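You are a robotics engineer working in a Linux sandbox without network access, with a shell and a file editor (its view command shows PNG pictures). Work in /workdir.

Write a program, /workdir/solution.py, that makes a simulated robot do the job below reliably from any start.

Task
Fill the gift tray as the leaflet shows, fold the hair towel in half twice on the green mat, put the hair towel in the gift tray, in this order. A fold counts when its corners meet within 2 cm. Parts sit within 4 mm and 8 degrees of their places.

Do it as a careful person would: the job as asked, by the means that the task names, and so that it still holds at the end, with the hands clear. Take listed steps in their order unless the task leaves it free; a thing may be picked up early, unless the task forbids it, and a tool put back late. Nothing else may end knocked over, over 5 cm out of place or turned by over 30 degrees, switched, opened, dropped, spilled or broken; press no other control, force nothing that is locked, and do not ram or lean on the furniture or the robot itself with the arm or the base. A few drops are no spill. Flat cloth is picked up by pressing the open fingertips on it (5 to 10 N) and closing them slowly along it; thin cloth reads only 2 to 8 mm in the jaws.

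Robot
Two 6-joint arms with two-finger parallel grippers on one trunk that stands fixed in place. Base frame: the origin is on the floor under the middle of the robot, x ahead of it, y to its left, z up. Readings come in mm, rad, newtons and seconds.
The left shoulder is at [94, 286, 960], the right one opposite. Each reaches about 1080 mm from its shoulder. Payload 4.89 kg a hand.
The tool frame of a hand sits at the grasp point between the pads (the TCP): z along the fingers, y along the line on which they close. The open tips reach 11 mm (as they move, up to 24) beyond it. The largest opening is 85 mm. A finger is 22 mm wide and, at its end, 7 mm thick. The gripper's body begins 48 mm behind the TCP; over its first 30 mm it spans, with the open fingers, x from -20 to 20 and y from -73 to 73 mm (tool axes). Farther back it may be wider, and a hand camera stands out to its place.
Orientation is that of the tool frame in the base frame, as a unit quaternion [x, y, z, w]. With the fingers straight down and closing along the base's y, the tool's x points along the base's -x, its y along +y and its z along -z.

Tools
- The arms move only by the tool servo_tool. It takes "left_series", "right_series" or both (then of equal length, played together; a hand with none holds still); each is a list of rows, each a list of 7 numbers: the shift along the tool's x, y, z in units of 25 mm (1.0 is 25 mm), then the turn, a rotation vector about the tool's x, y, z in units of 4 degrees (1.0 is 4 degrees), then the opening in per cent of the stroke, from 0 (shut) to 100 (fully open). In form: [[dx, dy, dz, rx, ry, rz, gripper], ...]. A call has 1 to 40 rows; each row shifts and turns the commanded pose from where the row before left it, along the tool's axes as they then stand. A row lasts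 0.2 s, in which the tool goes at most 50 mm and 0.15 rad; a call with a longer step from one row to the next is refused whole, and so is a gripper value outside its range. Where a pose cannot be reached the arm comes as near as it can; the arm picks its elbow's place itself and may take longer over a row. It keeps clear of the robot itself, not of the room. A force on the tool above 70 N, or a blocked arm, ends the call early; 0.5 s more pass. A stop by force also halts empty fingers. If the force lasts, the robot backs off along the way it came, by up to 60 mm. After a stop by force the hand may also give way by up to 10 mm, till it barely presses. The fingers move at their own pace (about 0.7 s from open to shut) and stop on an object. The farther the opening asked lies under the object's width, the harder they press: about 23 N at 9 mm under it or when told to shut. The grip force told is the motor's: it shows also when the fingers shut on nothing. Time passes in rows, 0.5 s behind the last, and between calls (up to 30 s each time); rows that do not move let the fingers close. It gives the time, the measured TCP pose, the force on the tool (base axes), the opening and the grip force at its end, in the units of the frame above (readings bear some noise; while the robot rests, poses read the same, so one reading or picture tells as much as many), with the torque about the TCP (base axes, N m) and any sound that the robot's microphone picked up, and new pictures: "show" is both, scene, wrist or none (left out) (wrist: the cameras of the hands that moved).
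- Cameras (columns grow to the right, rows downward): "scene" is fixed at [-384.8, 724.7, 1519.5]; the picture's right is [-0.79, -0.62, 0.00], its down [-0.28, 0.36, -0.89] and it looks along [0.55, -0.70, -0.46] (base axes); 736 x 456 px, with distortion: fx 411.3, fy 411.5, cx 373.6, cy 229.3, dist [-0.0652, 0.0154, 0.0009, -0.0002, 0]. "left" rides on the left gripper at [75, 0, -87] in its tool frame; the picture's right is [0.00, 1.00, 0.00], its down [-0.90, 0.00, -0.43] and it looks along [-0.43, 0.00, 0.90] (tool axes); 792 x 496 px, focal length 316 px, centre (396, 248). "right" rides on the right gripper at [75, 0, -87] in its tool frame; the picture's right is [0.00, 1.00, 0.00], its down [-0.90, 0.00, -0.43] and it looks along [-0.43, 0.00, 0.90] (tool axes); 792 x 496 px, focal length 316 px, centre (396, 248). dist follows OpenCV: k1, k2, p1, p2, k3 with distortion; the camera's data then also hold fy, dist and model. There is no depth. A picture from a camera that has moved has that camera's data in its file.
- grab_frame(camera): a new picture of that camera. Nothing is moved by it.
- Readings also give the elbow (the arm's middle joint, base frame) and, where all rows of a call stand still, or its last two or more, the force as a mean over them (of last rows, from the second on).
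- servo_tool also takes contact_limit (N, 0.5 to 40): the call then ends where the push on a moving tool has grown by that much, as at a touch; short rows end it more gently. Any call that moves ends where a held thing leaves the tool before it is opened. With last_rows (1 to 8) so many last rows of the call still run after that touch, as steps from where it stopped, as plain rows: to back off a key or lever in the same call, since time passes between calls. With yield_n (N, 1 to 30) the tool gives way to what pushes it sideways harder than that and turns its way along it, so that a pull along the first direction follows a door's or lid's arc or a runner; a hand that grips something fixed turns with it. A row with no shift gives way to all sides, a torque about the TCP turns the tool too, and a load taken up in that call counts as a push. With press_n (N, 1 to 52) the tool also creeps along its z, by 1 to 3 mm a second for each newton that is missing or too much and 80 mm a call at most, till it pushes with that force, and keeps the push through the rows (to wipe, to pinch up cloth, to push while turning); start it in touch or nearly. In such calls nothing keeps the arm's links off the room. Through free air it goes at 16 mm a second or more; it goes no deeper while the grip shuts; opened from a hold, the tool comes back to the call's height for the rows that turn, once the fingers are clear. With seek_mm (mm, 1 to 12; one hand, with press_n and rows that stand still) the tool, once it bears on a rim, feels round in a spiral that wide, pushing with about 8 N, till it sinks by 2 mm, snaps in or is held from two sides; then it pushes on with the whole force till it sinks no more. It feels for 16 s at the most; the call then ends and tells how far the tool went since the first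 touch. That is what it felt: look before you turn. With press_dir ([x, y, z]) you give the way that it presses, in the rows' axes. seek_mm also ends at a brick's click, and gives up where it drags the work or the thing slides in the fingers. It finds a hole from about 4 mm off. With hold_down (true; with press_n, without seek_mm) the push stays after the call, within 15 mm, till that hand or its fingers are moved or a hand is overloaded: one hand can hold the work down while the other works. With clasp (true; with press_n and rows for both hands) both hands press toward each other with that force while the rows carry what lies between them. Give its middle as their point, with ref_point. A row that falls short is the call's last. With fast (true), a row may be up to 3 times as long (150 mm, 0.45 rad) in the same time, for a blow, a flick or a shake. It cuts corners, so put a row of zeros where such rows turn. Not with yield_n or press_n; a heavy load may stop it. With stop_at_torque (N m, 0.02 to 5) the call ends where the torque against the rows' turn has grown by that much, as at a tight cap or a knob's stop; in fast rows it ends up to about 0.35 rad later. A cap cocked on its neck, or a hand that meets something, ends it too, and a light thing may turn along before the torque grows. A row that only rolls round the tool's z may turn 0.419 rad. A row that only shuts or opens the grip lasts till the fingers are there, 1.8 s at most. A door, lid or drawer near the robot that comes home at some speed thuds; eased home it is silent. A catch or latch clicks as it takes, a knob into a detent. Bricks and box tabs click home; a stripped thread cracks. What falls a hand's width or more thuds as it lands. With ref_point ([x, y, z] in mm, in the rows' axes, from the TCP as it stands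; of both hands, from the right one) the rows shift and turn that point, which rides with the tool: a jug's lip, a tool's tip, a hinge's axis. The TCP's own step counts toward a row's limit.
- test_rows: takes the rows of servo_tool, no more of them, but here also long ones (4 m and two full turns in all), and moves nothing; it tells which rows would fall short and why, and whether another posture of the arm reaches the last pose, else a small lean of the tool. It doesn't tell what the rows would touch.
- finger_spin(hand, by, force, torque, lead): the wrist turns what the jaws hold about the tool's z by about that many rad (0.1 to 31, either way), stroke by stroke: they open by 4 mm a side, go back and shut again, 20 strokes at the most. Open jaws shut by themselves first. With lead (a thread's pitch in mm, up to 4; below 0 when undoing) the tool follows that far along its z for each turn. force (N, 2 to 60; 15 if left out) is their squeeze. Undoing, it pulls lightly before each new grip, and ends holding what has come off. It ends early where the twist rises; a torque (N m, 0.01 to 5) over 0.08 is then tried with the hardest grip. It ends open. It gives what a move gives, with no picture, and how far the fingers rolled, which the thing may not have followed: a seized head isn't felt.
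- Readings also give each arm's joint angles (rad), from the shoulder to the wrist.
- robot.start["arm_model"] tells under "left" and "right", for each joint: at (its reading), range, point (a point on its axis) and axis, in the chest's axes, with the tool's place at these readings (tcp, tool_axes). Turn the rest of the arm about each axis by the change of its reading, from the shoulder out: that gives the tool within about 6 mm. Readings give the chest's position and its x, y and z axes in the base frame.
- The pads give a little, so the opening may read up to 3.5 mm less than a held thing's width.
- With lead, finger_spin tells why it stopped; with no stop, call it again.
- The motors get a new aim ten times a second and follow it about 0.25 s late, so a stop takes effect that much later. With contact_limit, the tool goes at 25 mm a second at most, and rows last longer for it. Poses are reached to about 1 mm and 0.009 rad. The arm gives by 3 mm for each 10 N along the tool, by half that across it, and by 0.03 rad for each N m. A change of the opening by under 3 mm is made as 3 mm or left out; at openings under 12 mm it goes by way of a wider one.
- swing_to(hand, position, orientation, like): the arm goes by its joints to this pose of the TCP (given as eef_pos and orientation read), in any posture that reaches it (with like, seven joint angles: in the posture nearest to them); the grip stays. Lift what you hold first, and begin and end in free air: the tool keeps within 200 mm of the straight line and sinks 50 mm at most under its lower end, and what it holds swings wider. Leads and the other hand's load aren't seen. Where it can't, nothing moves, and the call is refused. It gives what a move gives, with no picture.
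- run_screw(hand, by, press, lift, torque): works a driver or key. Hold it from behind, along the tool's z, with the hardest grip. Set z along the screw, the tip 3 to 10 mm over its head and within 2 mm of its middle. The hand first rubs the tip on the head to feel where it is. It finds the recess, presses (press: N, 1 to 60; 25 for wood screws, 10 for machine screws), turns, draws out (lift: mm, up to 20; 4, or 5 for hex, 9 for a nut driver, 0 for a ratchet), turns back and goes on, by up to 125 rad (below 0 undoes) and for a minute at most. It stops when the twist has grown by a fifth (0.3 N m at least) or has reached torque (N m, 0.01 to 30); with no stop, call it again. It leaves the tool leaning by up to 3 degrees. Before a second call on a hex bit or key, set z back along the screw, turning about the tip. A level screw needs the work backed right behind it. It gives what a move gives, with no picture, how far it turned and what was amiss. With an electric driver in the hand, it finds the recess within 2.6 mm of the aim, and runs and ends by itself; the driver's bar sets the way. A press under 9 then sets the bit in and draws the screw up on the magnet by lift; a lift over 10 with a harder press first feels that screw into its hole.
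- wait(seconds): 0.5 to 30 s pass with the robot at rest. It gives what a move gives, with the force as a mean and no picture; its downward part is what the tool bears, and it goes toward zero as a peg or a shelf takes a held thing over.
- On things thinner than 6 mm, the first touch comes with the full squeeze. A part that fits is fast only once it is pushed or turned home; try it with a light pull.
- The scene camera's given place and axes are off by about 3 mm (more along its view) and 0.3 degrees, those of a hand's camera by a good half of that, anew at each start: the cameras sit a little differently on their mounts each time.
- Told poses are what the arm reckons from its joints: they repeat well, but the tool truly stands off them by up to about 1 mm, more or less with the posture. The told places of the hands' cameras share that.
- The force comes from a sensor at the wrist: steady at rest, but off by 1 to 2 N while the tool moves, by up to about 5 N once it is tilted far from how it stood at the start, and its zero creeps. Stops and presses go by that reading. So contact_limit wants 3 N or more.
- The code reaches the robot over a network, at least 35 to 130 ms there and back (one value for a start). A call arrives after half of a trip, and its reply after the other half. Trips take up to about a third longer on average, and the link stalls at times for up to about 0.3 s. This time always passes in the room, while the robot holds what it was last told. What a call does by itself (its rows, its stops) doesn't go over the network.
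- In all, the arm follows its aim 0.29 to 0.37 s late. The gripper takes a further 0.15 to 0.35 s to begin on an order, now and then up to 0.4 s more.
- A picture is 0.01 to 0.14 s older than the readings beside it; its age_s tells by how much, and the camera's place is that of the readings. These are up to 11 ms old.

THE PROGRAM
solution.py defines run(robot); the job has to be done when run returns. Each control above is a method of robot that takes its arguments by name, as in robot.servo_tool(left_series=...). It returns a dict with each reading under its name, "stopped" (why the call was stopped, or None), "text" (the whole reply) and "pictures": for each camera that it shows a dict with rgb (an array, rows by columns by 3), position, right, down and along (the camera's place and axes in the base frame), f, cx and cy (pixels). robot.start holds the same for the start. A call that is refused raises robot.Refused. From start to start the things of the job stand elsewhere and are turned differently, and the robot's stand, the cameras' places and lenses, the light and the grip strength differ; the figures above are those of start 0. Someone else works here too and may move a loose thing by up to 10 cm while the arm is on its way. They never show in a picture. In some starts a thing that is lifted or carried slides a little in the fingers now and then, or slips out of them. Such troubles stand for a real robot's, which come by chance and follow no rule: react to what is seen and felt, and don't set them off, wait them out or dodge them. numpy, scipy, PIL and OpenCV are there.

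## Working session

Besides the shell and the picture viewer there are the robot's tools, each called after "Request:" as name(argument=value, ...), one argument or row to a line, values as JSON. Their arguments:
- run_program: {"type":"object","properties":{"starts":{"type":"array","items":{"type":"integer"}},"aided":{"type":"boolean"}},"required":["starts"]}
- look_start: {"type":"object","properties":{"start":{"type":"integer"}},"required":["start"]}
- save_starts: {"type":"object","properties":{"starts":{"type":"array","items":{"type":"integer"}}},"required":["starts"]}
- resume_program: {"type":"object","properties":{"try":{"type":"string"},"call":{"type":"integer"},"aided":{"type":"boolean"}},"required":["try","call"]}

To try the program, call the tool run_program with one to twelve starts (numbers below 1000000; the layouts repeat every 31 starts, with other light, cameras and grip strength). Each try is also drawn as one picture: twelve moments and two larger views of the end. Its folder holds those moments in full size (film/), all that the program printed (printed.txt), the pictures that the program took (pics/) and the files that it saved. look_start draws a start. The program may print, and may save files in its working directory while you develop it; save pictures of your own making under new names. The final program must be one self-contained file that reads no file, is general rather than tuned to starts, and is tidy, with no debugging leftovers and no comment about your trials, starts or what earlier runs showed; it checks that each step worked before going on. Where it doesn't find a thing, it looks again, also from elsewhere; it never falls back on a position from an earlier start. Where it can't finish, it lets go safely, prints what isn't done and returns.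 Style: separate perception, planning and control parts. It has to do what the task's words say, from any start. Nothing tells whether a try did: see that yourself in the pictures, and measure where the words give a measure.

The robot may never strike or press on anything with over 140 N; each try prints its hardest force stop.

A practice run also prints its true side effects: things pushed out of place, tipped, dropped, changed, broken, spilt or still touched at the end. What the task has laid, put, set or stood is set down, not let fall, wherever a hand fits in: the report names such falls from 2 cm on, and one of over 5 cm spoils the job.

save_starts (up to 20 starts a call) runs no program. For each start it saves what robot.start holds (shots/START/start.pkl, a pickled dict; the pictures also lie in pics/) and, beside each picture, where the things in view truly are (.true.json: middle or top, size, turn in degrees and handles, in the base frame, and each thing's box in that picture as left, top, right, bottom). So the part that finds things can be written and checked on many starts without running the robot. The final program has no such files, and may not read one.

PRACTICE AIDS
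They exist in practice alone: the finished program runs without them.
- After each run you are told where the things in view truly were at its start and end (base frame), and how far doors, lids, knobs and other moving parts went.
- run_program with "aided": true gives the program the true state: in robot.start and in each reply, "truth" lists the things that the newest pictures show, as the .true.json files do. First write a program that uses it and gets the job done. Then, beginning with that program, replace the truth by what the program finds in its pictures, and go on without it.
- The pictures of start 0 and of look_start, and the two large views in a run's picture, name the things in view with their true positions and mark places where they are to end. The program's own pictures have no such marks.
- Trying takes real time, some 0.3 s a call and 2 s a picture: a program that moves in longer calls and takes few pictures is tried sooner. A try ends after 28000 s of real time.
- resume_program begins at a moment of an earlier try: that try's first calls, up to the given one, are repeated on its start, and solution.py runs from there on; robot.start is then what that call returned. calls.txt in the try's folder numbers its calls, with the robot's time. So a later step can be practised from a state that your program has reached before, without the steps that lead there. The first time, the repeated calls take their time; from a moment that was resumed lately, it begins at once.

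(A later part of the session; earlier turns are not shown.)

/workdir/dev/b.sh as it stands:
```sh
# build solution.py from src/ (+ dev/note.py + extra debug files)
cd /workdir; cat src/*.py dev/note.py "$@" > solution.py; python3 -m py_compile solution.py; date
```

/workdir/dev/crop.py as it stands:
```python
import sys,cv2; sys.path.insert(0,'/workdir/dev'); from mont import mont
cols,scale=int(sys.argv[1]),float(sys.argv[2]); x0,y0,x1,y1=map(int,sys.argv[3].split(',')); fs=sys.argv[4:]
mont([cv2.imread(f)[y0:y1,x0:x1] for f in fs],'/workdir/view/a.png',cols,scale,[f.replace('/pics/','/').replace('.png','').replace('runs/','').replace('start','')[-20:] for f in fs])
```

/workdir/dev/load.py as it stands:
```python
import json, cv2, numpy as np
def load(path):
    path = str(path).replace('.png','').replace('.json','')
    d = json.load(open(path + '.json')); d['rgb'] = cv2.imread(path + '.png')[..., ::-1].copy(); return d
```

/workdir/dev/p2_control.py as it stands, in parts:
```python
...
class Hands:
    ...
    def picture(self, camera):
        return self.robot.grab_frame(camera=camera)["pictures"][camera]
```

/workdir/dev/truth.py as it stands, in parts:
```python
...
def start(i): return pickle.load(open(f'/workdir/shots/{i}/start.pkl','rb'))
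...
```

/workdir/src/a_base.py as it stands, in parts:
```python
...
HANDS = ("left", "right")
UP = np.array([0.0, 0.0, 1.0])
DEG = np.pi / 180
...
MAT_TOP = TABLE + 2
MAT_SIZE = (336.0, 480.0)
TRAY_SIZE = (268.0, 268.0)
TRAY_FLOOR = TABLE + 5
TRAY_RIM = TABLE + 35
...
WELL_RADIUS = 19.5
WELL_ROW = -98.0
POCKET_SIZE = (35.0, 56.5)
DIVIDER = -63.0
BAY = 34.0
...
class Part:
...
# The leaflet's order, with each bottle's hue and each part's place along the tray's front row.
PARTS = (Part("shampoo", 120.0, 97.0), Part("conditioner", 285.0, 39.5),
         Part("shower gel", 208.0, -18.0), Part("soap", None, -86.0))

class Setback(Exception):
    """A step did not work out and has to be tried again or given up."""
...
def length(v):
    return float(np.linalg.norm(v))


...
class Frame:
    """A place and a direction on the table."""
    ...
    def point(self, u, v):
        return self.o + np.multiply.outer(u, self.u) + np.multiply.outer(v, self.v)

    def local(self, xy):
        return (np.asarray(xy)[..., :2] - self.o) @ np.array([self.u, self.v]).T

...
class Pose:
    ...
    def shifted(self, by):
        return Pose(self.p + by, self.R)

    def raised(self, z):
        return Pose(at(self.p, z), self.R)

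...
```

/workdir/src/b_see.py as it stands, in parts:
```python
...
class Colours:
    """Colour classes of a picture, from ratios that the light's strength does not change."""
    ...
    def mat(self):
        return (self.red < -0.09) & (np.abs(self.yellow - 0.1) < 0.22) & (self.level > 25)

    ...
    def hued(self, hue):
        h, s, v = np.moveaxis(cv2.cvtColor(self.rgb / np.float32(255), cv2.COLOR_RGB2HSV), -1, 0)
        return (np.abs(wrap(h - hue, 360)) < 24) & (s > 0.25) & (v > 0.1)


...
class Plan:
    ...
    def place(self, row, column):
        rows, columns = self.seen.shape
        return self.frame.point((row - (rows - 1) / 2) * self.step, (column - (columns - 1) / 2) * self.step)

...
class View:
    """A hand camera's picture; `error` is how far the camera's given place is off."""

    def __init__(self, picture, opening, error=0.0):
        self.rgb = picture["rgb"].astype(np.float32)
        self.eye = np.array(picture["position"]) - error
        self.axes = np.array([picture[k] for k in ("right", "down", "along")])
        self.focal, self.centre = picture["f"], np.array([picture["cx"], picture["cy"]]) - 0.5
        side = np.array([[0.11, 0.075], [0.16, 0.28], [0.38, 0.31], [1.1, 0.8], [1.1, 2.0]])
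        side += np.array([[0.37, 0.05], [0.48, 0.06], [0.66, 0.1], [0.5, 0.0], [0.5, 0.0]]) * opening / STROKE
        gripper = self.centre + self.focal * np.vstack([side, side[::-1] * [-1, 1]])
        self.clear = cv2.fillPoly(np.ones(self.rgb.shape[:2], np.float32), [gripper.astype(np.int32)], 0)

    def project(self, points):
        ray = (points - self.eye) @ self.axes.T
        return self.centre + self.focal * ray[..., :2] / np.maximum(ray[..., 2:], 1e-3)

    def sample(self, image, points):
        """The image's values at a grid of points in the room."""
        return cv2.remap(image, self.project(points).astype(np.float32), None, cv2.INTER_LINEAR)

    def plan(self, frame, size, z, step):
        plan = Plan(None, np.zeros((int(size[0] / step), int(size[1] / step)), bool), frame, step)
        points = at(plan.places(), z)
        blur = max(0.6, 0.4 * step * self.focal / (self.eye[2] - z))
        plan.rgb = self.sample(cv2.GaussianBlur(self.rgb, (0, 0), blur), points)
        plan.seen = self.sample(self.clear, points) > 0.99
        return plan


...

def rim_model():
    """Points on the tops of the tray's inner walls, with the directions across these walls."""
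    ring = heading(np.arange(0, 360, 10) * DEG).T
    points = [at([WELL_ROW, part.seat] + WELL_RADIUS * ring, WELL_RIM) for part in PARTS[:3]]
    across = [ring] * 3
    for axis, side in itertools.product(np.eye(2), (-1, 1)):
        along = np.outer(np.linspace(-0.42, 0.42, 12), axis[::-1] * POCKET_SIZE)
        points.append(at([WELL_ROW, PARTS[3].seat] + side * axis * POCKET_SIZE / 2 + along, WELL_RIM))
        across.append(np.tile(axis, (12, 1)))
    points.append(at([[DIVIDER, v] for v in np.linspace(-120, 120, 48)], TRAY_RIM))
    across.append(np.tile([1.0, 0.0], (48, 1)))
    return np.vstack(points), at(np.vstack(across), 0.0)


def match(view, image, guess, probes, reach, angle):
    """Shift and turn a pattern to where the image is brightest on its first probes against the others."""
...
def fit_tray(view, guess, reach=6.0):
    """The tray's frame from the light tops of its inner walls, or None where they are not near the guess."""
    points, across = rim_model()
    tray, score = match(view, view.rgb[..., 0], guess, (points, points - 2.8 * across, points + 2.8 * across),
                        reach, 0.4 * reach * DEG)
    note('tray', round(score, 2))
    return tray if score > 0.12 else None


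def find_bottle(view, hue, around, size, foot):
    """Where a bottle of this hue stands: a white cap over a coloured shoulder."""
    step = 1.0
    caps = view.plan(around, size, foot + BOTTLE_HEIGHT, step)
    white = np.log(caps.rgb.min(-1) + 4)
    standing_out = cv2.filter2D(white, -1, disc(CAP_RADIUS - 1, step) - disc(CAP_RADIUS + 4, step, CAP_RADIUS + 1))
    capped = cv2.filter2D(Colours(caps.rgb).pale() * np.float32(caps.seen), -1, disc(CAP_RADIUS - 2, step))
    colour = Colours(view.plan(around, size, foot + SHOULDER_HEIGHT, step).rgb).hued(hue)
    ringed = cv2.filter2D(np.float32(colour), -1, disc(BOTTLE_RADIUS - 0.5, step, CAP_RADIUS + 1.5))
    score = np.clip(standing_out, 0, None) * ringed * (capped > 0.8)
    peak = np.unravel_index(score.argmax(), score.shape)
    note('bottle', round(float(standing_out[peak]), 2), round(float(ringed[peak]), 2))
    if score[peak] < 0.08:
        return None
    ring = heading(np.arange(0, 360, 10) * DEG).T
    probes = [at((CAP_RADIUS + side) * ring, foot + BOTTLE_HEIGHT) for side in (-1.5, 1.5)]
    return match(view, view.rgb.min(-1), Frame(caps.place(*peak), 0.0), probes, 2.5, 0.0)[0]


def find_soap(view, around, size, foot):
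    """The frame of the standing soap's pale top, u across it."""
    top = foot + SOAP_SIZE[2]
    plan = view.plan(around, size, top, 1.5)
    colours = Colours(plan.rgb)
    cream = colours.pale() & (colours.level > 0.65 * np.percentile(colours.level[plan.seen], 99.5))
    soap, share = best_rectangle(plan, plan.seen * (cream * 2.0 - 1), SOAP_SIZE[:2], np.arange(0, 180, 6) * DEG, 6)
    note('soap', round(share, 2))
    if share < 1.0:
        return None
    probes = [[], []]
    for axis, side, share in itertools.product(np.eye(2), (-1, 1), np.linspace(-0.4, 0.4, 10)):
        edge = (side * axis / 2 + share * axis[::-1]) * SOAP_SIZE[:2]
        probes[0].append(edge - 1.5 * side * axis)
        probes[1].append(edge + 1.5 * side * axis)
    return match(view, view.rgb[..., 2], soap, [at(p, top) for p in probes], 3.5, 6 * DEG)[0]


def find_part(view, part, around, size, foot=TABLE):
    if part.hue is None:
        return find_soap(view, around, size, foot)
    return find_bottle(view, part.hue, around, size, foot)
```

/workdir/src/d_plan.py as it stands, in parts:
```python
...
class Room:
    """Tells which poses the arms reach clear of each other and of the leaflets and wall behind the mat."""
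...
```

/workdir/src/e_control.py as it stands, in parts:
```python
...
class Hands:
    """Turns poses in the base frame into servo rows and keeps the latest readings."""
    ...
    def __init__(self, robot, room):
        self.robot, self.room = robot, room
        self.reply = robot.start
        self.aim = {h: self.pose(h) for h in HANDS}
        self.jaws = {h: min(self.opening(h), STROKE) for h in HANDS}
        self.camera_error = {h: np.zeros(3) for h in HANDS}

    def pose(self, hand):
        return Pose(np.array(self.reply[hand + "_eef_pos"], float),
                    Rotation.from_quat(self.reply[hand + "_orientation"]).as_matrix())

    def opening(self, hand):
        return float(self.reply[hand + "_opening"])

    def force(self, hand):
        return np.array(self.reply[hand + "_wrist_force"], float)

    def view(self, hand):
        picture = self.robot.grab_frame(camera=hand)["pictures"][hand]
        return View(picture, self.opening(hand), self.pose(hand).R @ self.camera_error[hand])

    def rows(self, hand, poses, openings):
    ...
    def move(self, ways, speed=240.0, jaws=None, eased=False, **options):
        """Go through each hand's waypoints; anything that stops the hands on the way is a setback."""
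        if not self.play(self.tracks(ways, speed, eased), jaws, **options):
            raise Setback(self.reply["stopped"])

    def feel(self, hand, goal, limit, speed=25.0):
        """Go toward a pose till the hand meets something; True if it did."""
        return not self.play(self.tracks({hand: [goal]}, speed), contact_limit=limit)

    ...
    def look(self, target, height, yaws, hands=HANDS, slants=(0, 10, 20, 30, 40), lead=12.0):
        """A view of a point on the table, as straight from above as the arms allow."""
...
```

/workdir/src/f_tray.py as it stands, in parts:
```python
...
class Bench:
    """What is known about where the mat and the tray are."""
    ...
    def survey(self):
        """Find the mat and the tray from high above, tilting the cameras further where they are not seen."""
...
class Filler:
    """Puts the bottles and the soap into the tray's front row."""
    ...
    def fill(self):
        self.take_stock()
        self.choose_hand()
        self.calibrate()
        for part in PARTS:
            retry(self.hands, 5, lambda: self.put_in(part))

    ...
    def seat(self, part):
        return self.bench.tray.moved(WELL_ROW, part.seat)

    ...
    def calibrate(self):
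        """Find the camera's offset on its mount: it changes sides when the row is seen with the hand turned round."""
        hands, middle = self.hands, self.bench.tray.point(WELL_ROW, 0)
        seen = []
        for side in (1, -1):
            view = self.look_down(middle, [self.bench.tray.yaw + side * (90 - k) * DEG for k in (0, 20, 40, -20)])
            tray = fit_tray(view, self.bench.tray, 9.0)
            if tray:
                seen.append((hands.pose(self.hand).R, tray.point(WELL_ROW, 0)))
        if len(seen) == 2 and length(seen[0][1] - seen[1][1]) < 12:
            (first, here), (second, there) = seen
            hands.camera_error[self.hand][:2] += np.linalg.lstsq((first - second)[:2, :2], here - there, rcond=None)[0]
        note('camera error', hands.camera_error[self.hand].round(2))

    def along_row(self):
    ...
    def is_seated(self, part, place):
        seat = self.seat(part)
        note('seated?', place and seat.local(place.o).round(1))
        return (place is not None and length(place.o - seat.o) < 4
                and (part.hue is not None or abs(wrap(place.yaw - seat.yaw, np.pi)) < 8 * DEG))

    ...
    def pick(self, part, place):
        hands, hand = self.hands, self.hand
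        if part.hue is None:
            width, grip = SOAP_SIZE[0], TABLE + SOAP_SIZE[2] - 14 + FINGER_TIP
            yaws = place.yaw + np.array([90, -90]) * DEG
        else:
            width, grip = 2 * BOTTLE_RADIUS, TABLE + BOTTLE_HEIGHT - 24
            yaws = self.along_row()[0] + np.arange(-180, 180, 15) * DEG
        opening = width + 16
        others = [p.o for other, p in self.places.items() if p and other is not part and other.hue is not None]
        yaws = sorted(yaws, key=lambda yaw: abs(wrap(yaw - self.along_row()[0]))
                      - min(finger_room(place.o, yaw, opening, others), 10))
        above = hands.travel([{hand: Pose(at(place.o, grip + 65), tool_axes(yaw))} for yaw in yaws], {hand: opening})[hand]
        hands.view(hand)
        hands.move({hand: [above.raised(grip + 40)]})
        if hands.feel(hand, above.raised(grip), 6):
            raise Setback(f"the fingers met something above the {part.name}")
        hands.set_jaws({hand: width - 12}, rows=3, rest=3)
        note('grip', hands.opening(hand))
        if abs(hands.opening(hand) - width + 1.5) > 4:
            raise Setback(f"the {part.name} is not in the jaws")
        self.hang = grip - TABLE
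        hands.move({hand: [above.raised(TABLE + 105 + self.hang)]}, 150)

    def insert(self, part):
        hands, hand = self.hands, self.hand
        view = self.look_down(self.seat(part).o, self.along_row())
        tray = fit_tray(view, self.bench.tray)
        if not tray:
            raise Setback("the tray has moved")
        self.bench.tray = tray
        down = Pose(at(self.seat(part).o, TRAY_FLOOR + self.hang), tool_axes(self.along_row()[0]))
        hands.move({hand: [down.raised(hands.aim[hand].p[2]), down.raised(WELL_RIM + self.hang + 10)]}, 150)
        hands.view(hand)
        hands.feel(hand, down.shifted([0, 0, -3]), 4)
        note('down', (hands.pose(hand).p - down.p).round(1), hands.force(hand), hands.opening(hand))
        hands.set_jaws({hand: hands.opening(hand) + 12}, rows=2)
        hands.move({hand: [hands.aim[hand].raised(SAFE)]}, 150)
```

View /workdir/view/a.png

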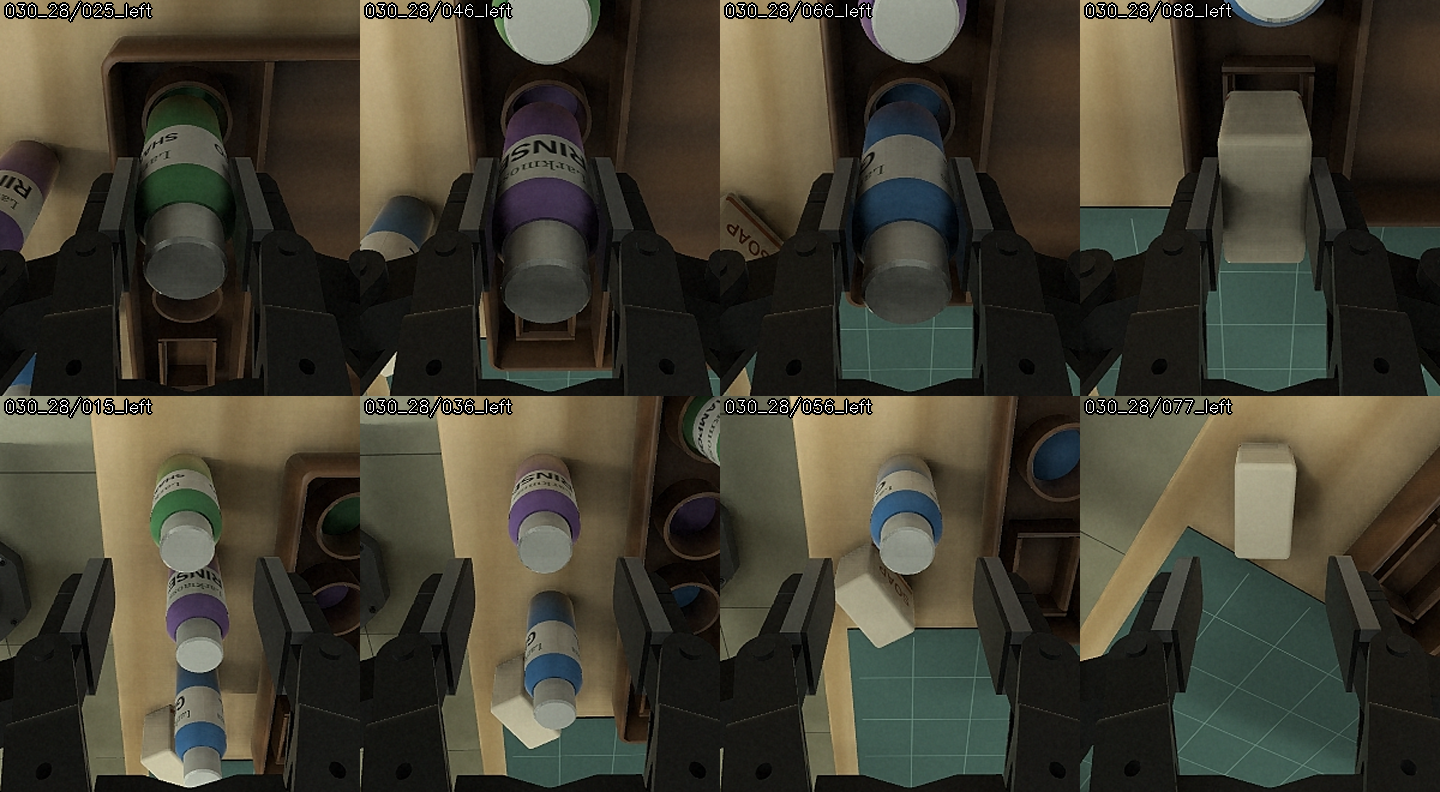

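```bash
cd /workdir && P=runs/030_start20/pics; ls $P/*.png | xargs -n1 basename | sed 's/_left.png//' | tr '\n' ' '; grep -n -A30 'soap' runs/030_start20/printed.txt | tail -32 | tr '\n' ';' | cut -c1-900; F=$(ls $P/*_left.png | tail -11 | head -8); python3 dev/crop.py 4 0.9 196,20,596,400 $F
```

```text
000 000_right.png 000_scene.png 002 003_right.png 006_right.png 009_right.png 012_right.png 014_right.png 016_right.png 025_right.png 027_right.png 030_right.png 037_right.png 039_right.png 045_right.png 048_right.png 050_right.png 057_right.png 060_right.png 066_right.png 068_right.png 070_right.png 078_right.png 080_right.png 086_right.png 089_right.png 091_right.png 099_right.png 101_right.png 104_right.png 111_right.png 113_right.png 120_right.png 122_right.png 128_right.png 130_right.png 19-down [0.4 0.1 4.9] [0.  0.7 1.5] 31.1;20-bottle 1.26 0.87;21-seated? [ 0.1 -0.5];22-bottle 0.75 0.4;23-seated? [ -89.  -145.7];24-grip 31.4;25-tray 0.3;26-down [-0.1  0.2 -0.3] [ 0.4 -0.3  0.9] 31.4;27-bottle 1.15 0.61;28-seated? [0.1 0.5];29-bottle 0.86 0.89;30-seated? [-70.6 -14.4];31-grip 31.4;32-tray 0.29;33-down [-0.2  0.3  3.9] [-0.2  0.1  1.1] 31.1;34-bottle 1.16 0.95;35-seated? [-0.3  0.7];36:soap 1.69;37-seated? [-123.3   48.3];38-grip 15.5;39:SETBACK the soap is not in the jaws;40:soap 1.52;41:soap 1.67;42-seated? [-69.1  27.2];43:SETBACK the fingers met something above the soap;44:soap 1.71;45-seated? [-69.   27.3];46-grip 28.1;47-tray 0.32;48-down [ 0.6 -0.7 -0.1] [0.5 0.  0.8] 28.1;49:soap 1.65;50-seated? [ 0.  -1.3];
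```

View /workdir/view/a.png

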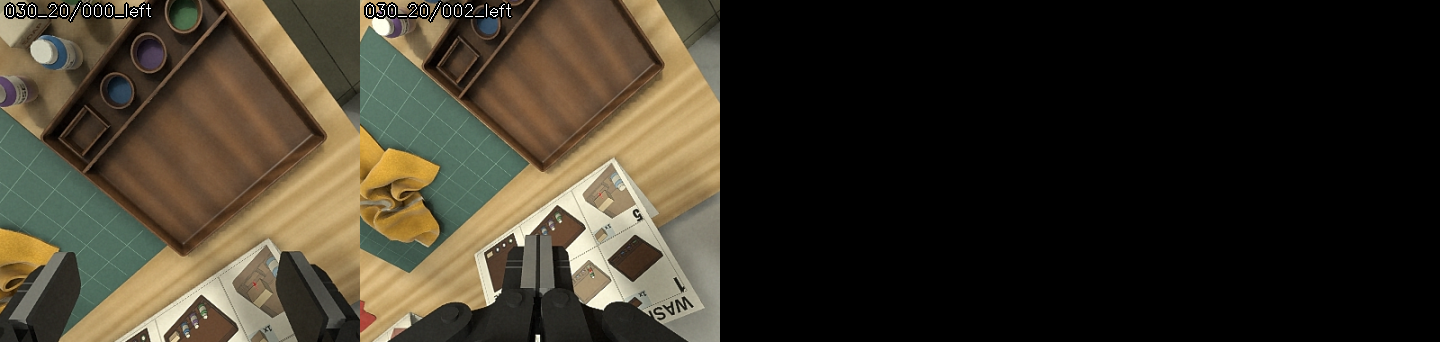

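```bash
cd /workdir && P=runs/030_start20/pics; python3 dev/crop.py 4 0.9 196,20,596,400 $(for k in 016 027 089 091 099 101 104 113; do echo $P/${k}_right.png; done); head -19 runs/030_start20/printed.txt | tr '\n' ';'
```

```text
mat [ 797.5 -267.5] 45 tray [577.5  47.5] 45;tray 0.29;bottle 0.76 0.51;bottle 0.69 0.48;bottle 1.27 0.64;soap 1.09;tray 0.36;tray 0.33;camera error [2.17 0.5  0.  ];bottle 0.95 0.72;seated? [-88.7 -67.4];grip 31.4;SETBACK stopped in row 2 (right hand): the held thing left the tool; the commanded pose is now the measured one;bottle 1.33 0.6;bottle 1.03 0.8;seated? [-59.7 -68.9];grip 31.1;tray 0.27;down [0.4 0.1 4.9] [0.  0.7 1.5] 31.1;
```

View /workdir/view/a.png

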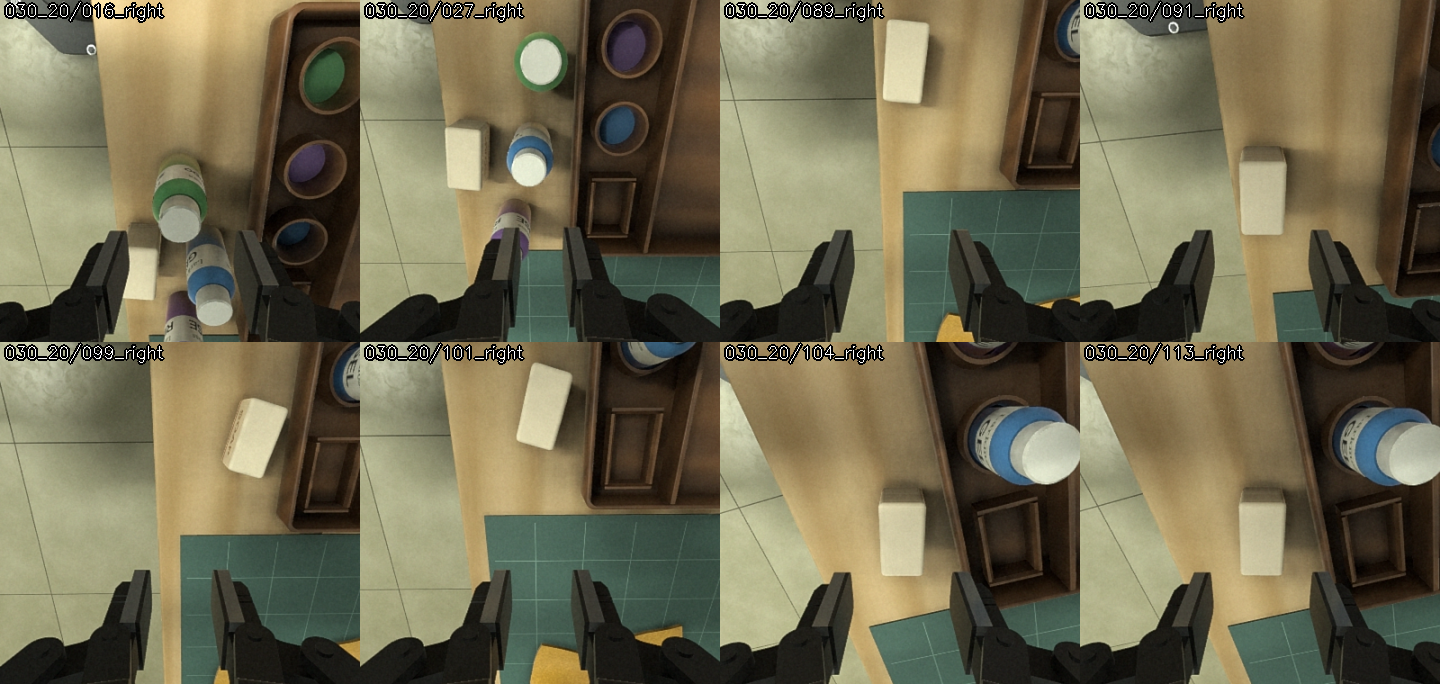

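```bash
cd /workdir && cat > dev/t_rim.py <<'E'
import sys,glob; sys.path.insert(0,'dev')
exec(open('src/a_base.py').read()+open('src/b_see.py').read()); note=lambda *a:None
from load import load
for s,tr,fs in ((28,(882.5,487.5,2),['008_left','011_left']),(17,(477.5,132.5,92),['015_left','018_left']),(20,(577.5,47.5,45),['009_right','012_right'])):
  for f in fs:
    v=View(load(f'runs/030_start{s}/pics/{f}'),0); T=fit_tray(v,Frame(np.array(tr[:2]),tr[2]*DEG),12)
    P,A=rim_model(); out=[]
    for sl in (slice(0,36),slice(36,72),slice(72,108),slice(108,120),slice(120,132),slice(132,144),slice(144,156),slice(156,None)):
        p,a=P[sl],A[sl]; F,sc=match(v,v.rgb[...,0],T,(p,p-2.8*a,p+2.8*a),4,0.0); d=T.local(F.o)
        out.append(d.round(1).tolist() if sl.start<108 else round(float(d@a[0,:2]),1))
    print(s,f,out)
for s,tr,fs in ((28,(882.5,487.5,2),['023_left','025_left','043_left','046_left','064_left','066_left','085_left','088_left']),(20,(577.5,47.5,45),['037_right','039_right','057_right','060_right','078_right','080_right','120_right','122_right'])):
  note=lambda *a:print(a[1],end=' ')
  for f in fs:
    v=View(load(f'runs/030_start{s}/pics/{f}'),31); T=fit_tray(v,Frame(np.array(tr[:2]),tr[2]*DEG),9); print(s,f,T and (T.point(WELL_ROW,0).round(1),round(T.yaw/DEG,1)))
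E
python3 dev/t_rim.py
```

```text
28 008_left [[0.6, 0.1], [0.6, 0.0], [0.6, -0.3], -5.8, -5.8, -5.8, -5.8, -0.7]
28 011_left [[-5.8, -5.8], [0.3, 0.9], [0.4, 0.9], 0.6, 0.6, -1.0, -0.9, -0.7]
17 015_left [[0.7, -0.3], [0.9, -0.0], [0.9, 0.6], -5.8, 0.9, -5.8, -0.7, -0.7]
17 018_left [[-5.8, -5.8], [0.7, 0.4], [0.7, 0.6], 0.6, 0.7, -0.6, -0.7, -0.7]
20 009_right [[0.6, 0.6], [0.4, 0.1], [0.4, -0.6], -5.8, -5.8, -5.8, -5.8, -0.7]
20 012_right [[-5.8, -5.8], [0.1, 1.5], [0.3, 1.0], 0.1, 0.6, -1.3, -0.9, -0.7]
0.3 28 023_left (array([779.9, 485. ]), np.float64(-0.3))
0.13 28 025_left (array([790.7, 485.8]), np.float64(5.6))
0.33 28 043_left (array([780.1, 484.2]), np.float64(0.4))
0.27 28 046_left (array([781.2, 485.7]), np.float64(0.6))
0.33 28 064_left (array([779.3, 482.8]), np.float64(0.4))
0.28 28 066_left (array([779.9, 484.5]), np.float64(0.6))
0.3 28 085_left (array([776.1, 479.5]), np.float64(1.7))
0.26 28 088_left (array([778.3, 482.9]), np.float64(0.7))
0.06 20 037_right None
0.09 20 039_right None
0.06 20 057_right None
0.14 20 060_right (array([495.3, -24.2]), np.float64(46.2))
0.25 20 078_right (array([493.6, -22.7]), np.float64(44.0))
0.06 20 080_right None
0.32 20 120_right (array([496. , -23.9]), np.float64(45.2))
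0.21 20 122_right (array([495.6, -23.8]), np.float64(45.3))
```

```bash
cd /workdir && python3 - <<'E'
import re
def sub(f,a,b):
    s=open(f).read(); assert s.count(a)==1,(f,a,s.count(a)); open(f,'w').write(s.replace(a,b))
A='src/a_base.py'
sub(A,'WELL_ROW = -98.0','WELL_ROW = -99.0'); sub(A,'DIVIDER = -63.0','DIVIDER = -65.3')
sub(A,'120.0, 97.0), Part("conditioner", 285.0, 39.5)','120.0, 97.5), Part("conditioner", 285.0, 40.0)')
sub(A,'208.0, -18.0), Part("soap", None, -86.0)','208.0, -17.5), Part("soap", None, -87.0)')
sub(A,'MAT_SIZE = (336.0, 480.0)\n','MAT_SIZE = (336.0, 480.0)\nMAT_COLOUR = np.array([76.0, 100.0, 86.5])\n')
B='src/b_see.py'
sub(B,'(self.red < -0.09) & (np.abs','(self.red < -0.07) & (np.abs')
sub(B,'< 24) & (s > 0.25)','< 30) & (s > 0.25)')
sub(B,'''is off."""

    def __init__(self, picture, opening, error=0.0):
        self.rgb = picture["rgb"].astype(np.float32)''','''is off, `gains` undo its colour cast."""

    def __init__(self, picture, opening, error=0.0, gains=1.0):
        self.rgb = (picture["rgb"] * gains).astype(np.float32)''')
sub(B,'''def rim_model():''','''def white_balance(view, mat):
    """The gains that give the mat its own colour in a view, or None where too little of it is seen."""
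    plan = view.plan(mat, np.array(MAT_SIZE) - 20, MAT_TOP, 4.0)
    green = plan.seen & Colours(plan.rgb).mat()
    return MAT_COLOUR / np.median(plan.rgb[green], axis=0) if green.sum() > 300 else None


def rim_model():''')
sub(B,"    note('tray', round(score, 2))\n","")
sub(B,"    note('bottle', round(float(standing_out[peak]), 2), round(float(ringed[peak]), 2))\n","")
sub(B,"    note('soap', round(share, 2))\n","")
C='src/e_control.py'
sub(C,'''        self.camera_error = {h: np.zeros(3) for h in HANDS}
''','''        self.camera_error = {h: np.zeros(3) for h in HANDS}
        self.gains = {}
''')
sub(C,'''        return View(picture, self.opening(hand), self.pose(hand).R @ self.camera_error[hand])
''','''        settings = picture, self.opening(hand), self.pose(hand).R @ self.camera_error[hand]
        if self.gains.get(hand) is None and self.room.mat is not None:
            self.gains[hand] = white_balance(View(*settings), self.room.mat)
        return View(*settings, self.gains.get(hand))
''')
sub(B,'error=0.0, gains=1.0):\n        self.rgb = (picture["rgb"] * gains)','error=0.0, gains=None):\n        self.rgb = (picture["rgb"] * (1.0 if gains is None else gains))')
F='src/f_tray.py'
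sub(F,"        note('camera error', hands.camera_error[self.hand].round(2))\n","")
sub(F,"        note('seated?', place and seat.local(place.o).round(1))\n","")
sub(F,"        note('grip', hands.opening(hand))\n","")
sub(F,"opening = width + 16","opening = width + 13")
sub(F,'''        hands.view(hand)
        hands.move({hand: [above.raised(grip + 40)]})
''','''        still = find_part(hands.view(hand), part, place, (120, 120))
        if not still or length(still.o - place.o) > 4:
            note('pregrasp', still and (still.o - place.o).round(1))
            raise Setback(f"the {part.name} has moved")
        hands.move({hand: [above.raised(grip + 40)]})
''')
sub(F,'''        hands.feel(hand, down.shifted([0, 0, -3]), 4)
        note('down', (hands.pose(hand).p - down.p).round(1), hands.force(hand), hands.opening(hand))
''','''        for limit in (4, 6, 8):
            hands.feel(hand, down.shifted([0, 0, -2]), limit, 15)
            high = hands.pose(hand).p[2] - down.p[2]
            if high > 3: note('down', part.name, round(high, 1), hands.force(hand), hands.reply['stopped'] and hands.reply['stopped'][:90])
            if high < 8:
                break
''')
E
cat > dev/x1.py <<'E'
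def run(robot):
    hands = Hands(robot, Room(robot.start)); bench = Bench(hands); bench.survey()
    try: Filler(hands, bench).fill()
    except Setback as e: print('GAVE UP', e)
    hands.jaws = dict.fromkeys(HANDS, 0.0)
    print('mat', bench.mat.o, round(bench.mat.yaw / DEG), hands.reply['time'])
    hands.look(bench.mat.point(10, -50), 400, bench.mat.yaw + np.array([0, -1, 1]) * 90 * DEG)
    import pickle; pickle.dump(robot.start['truth'], open('truth0.pkl', 'wb'))
E
bash dev/b.sh dev/x1.py
```

```text
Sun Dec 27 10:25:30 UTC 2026
```

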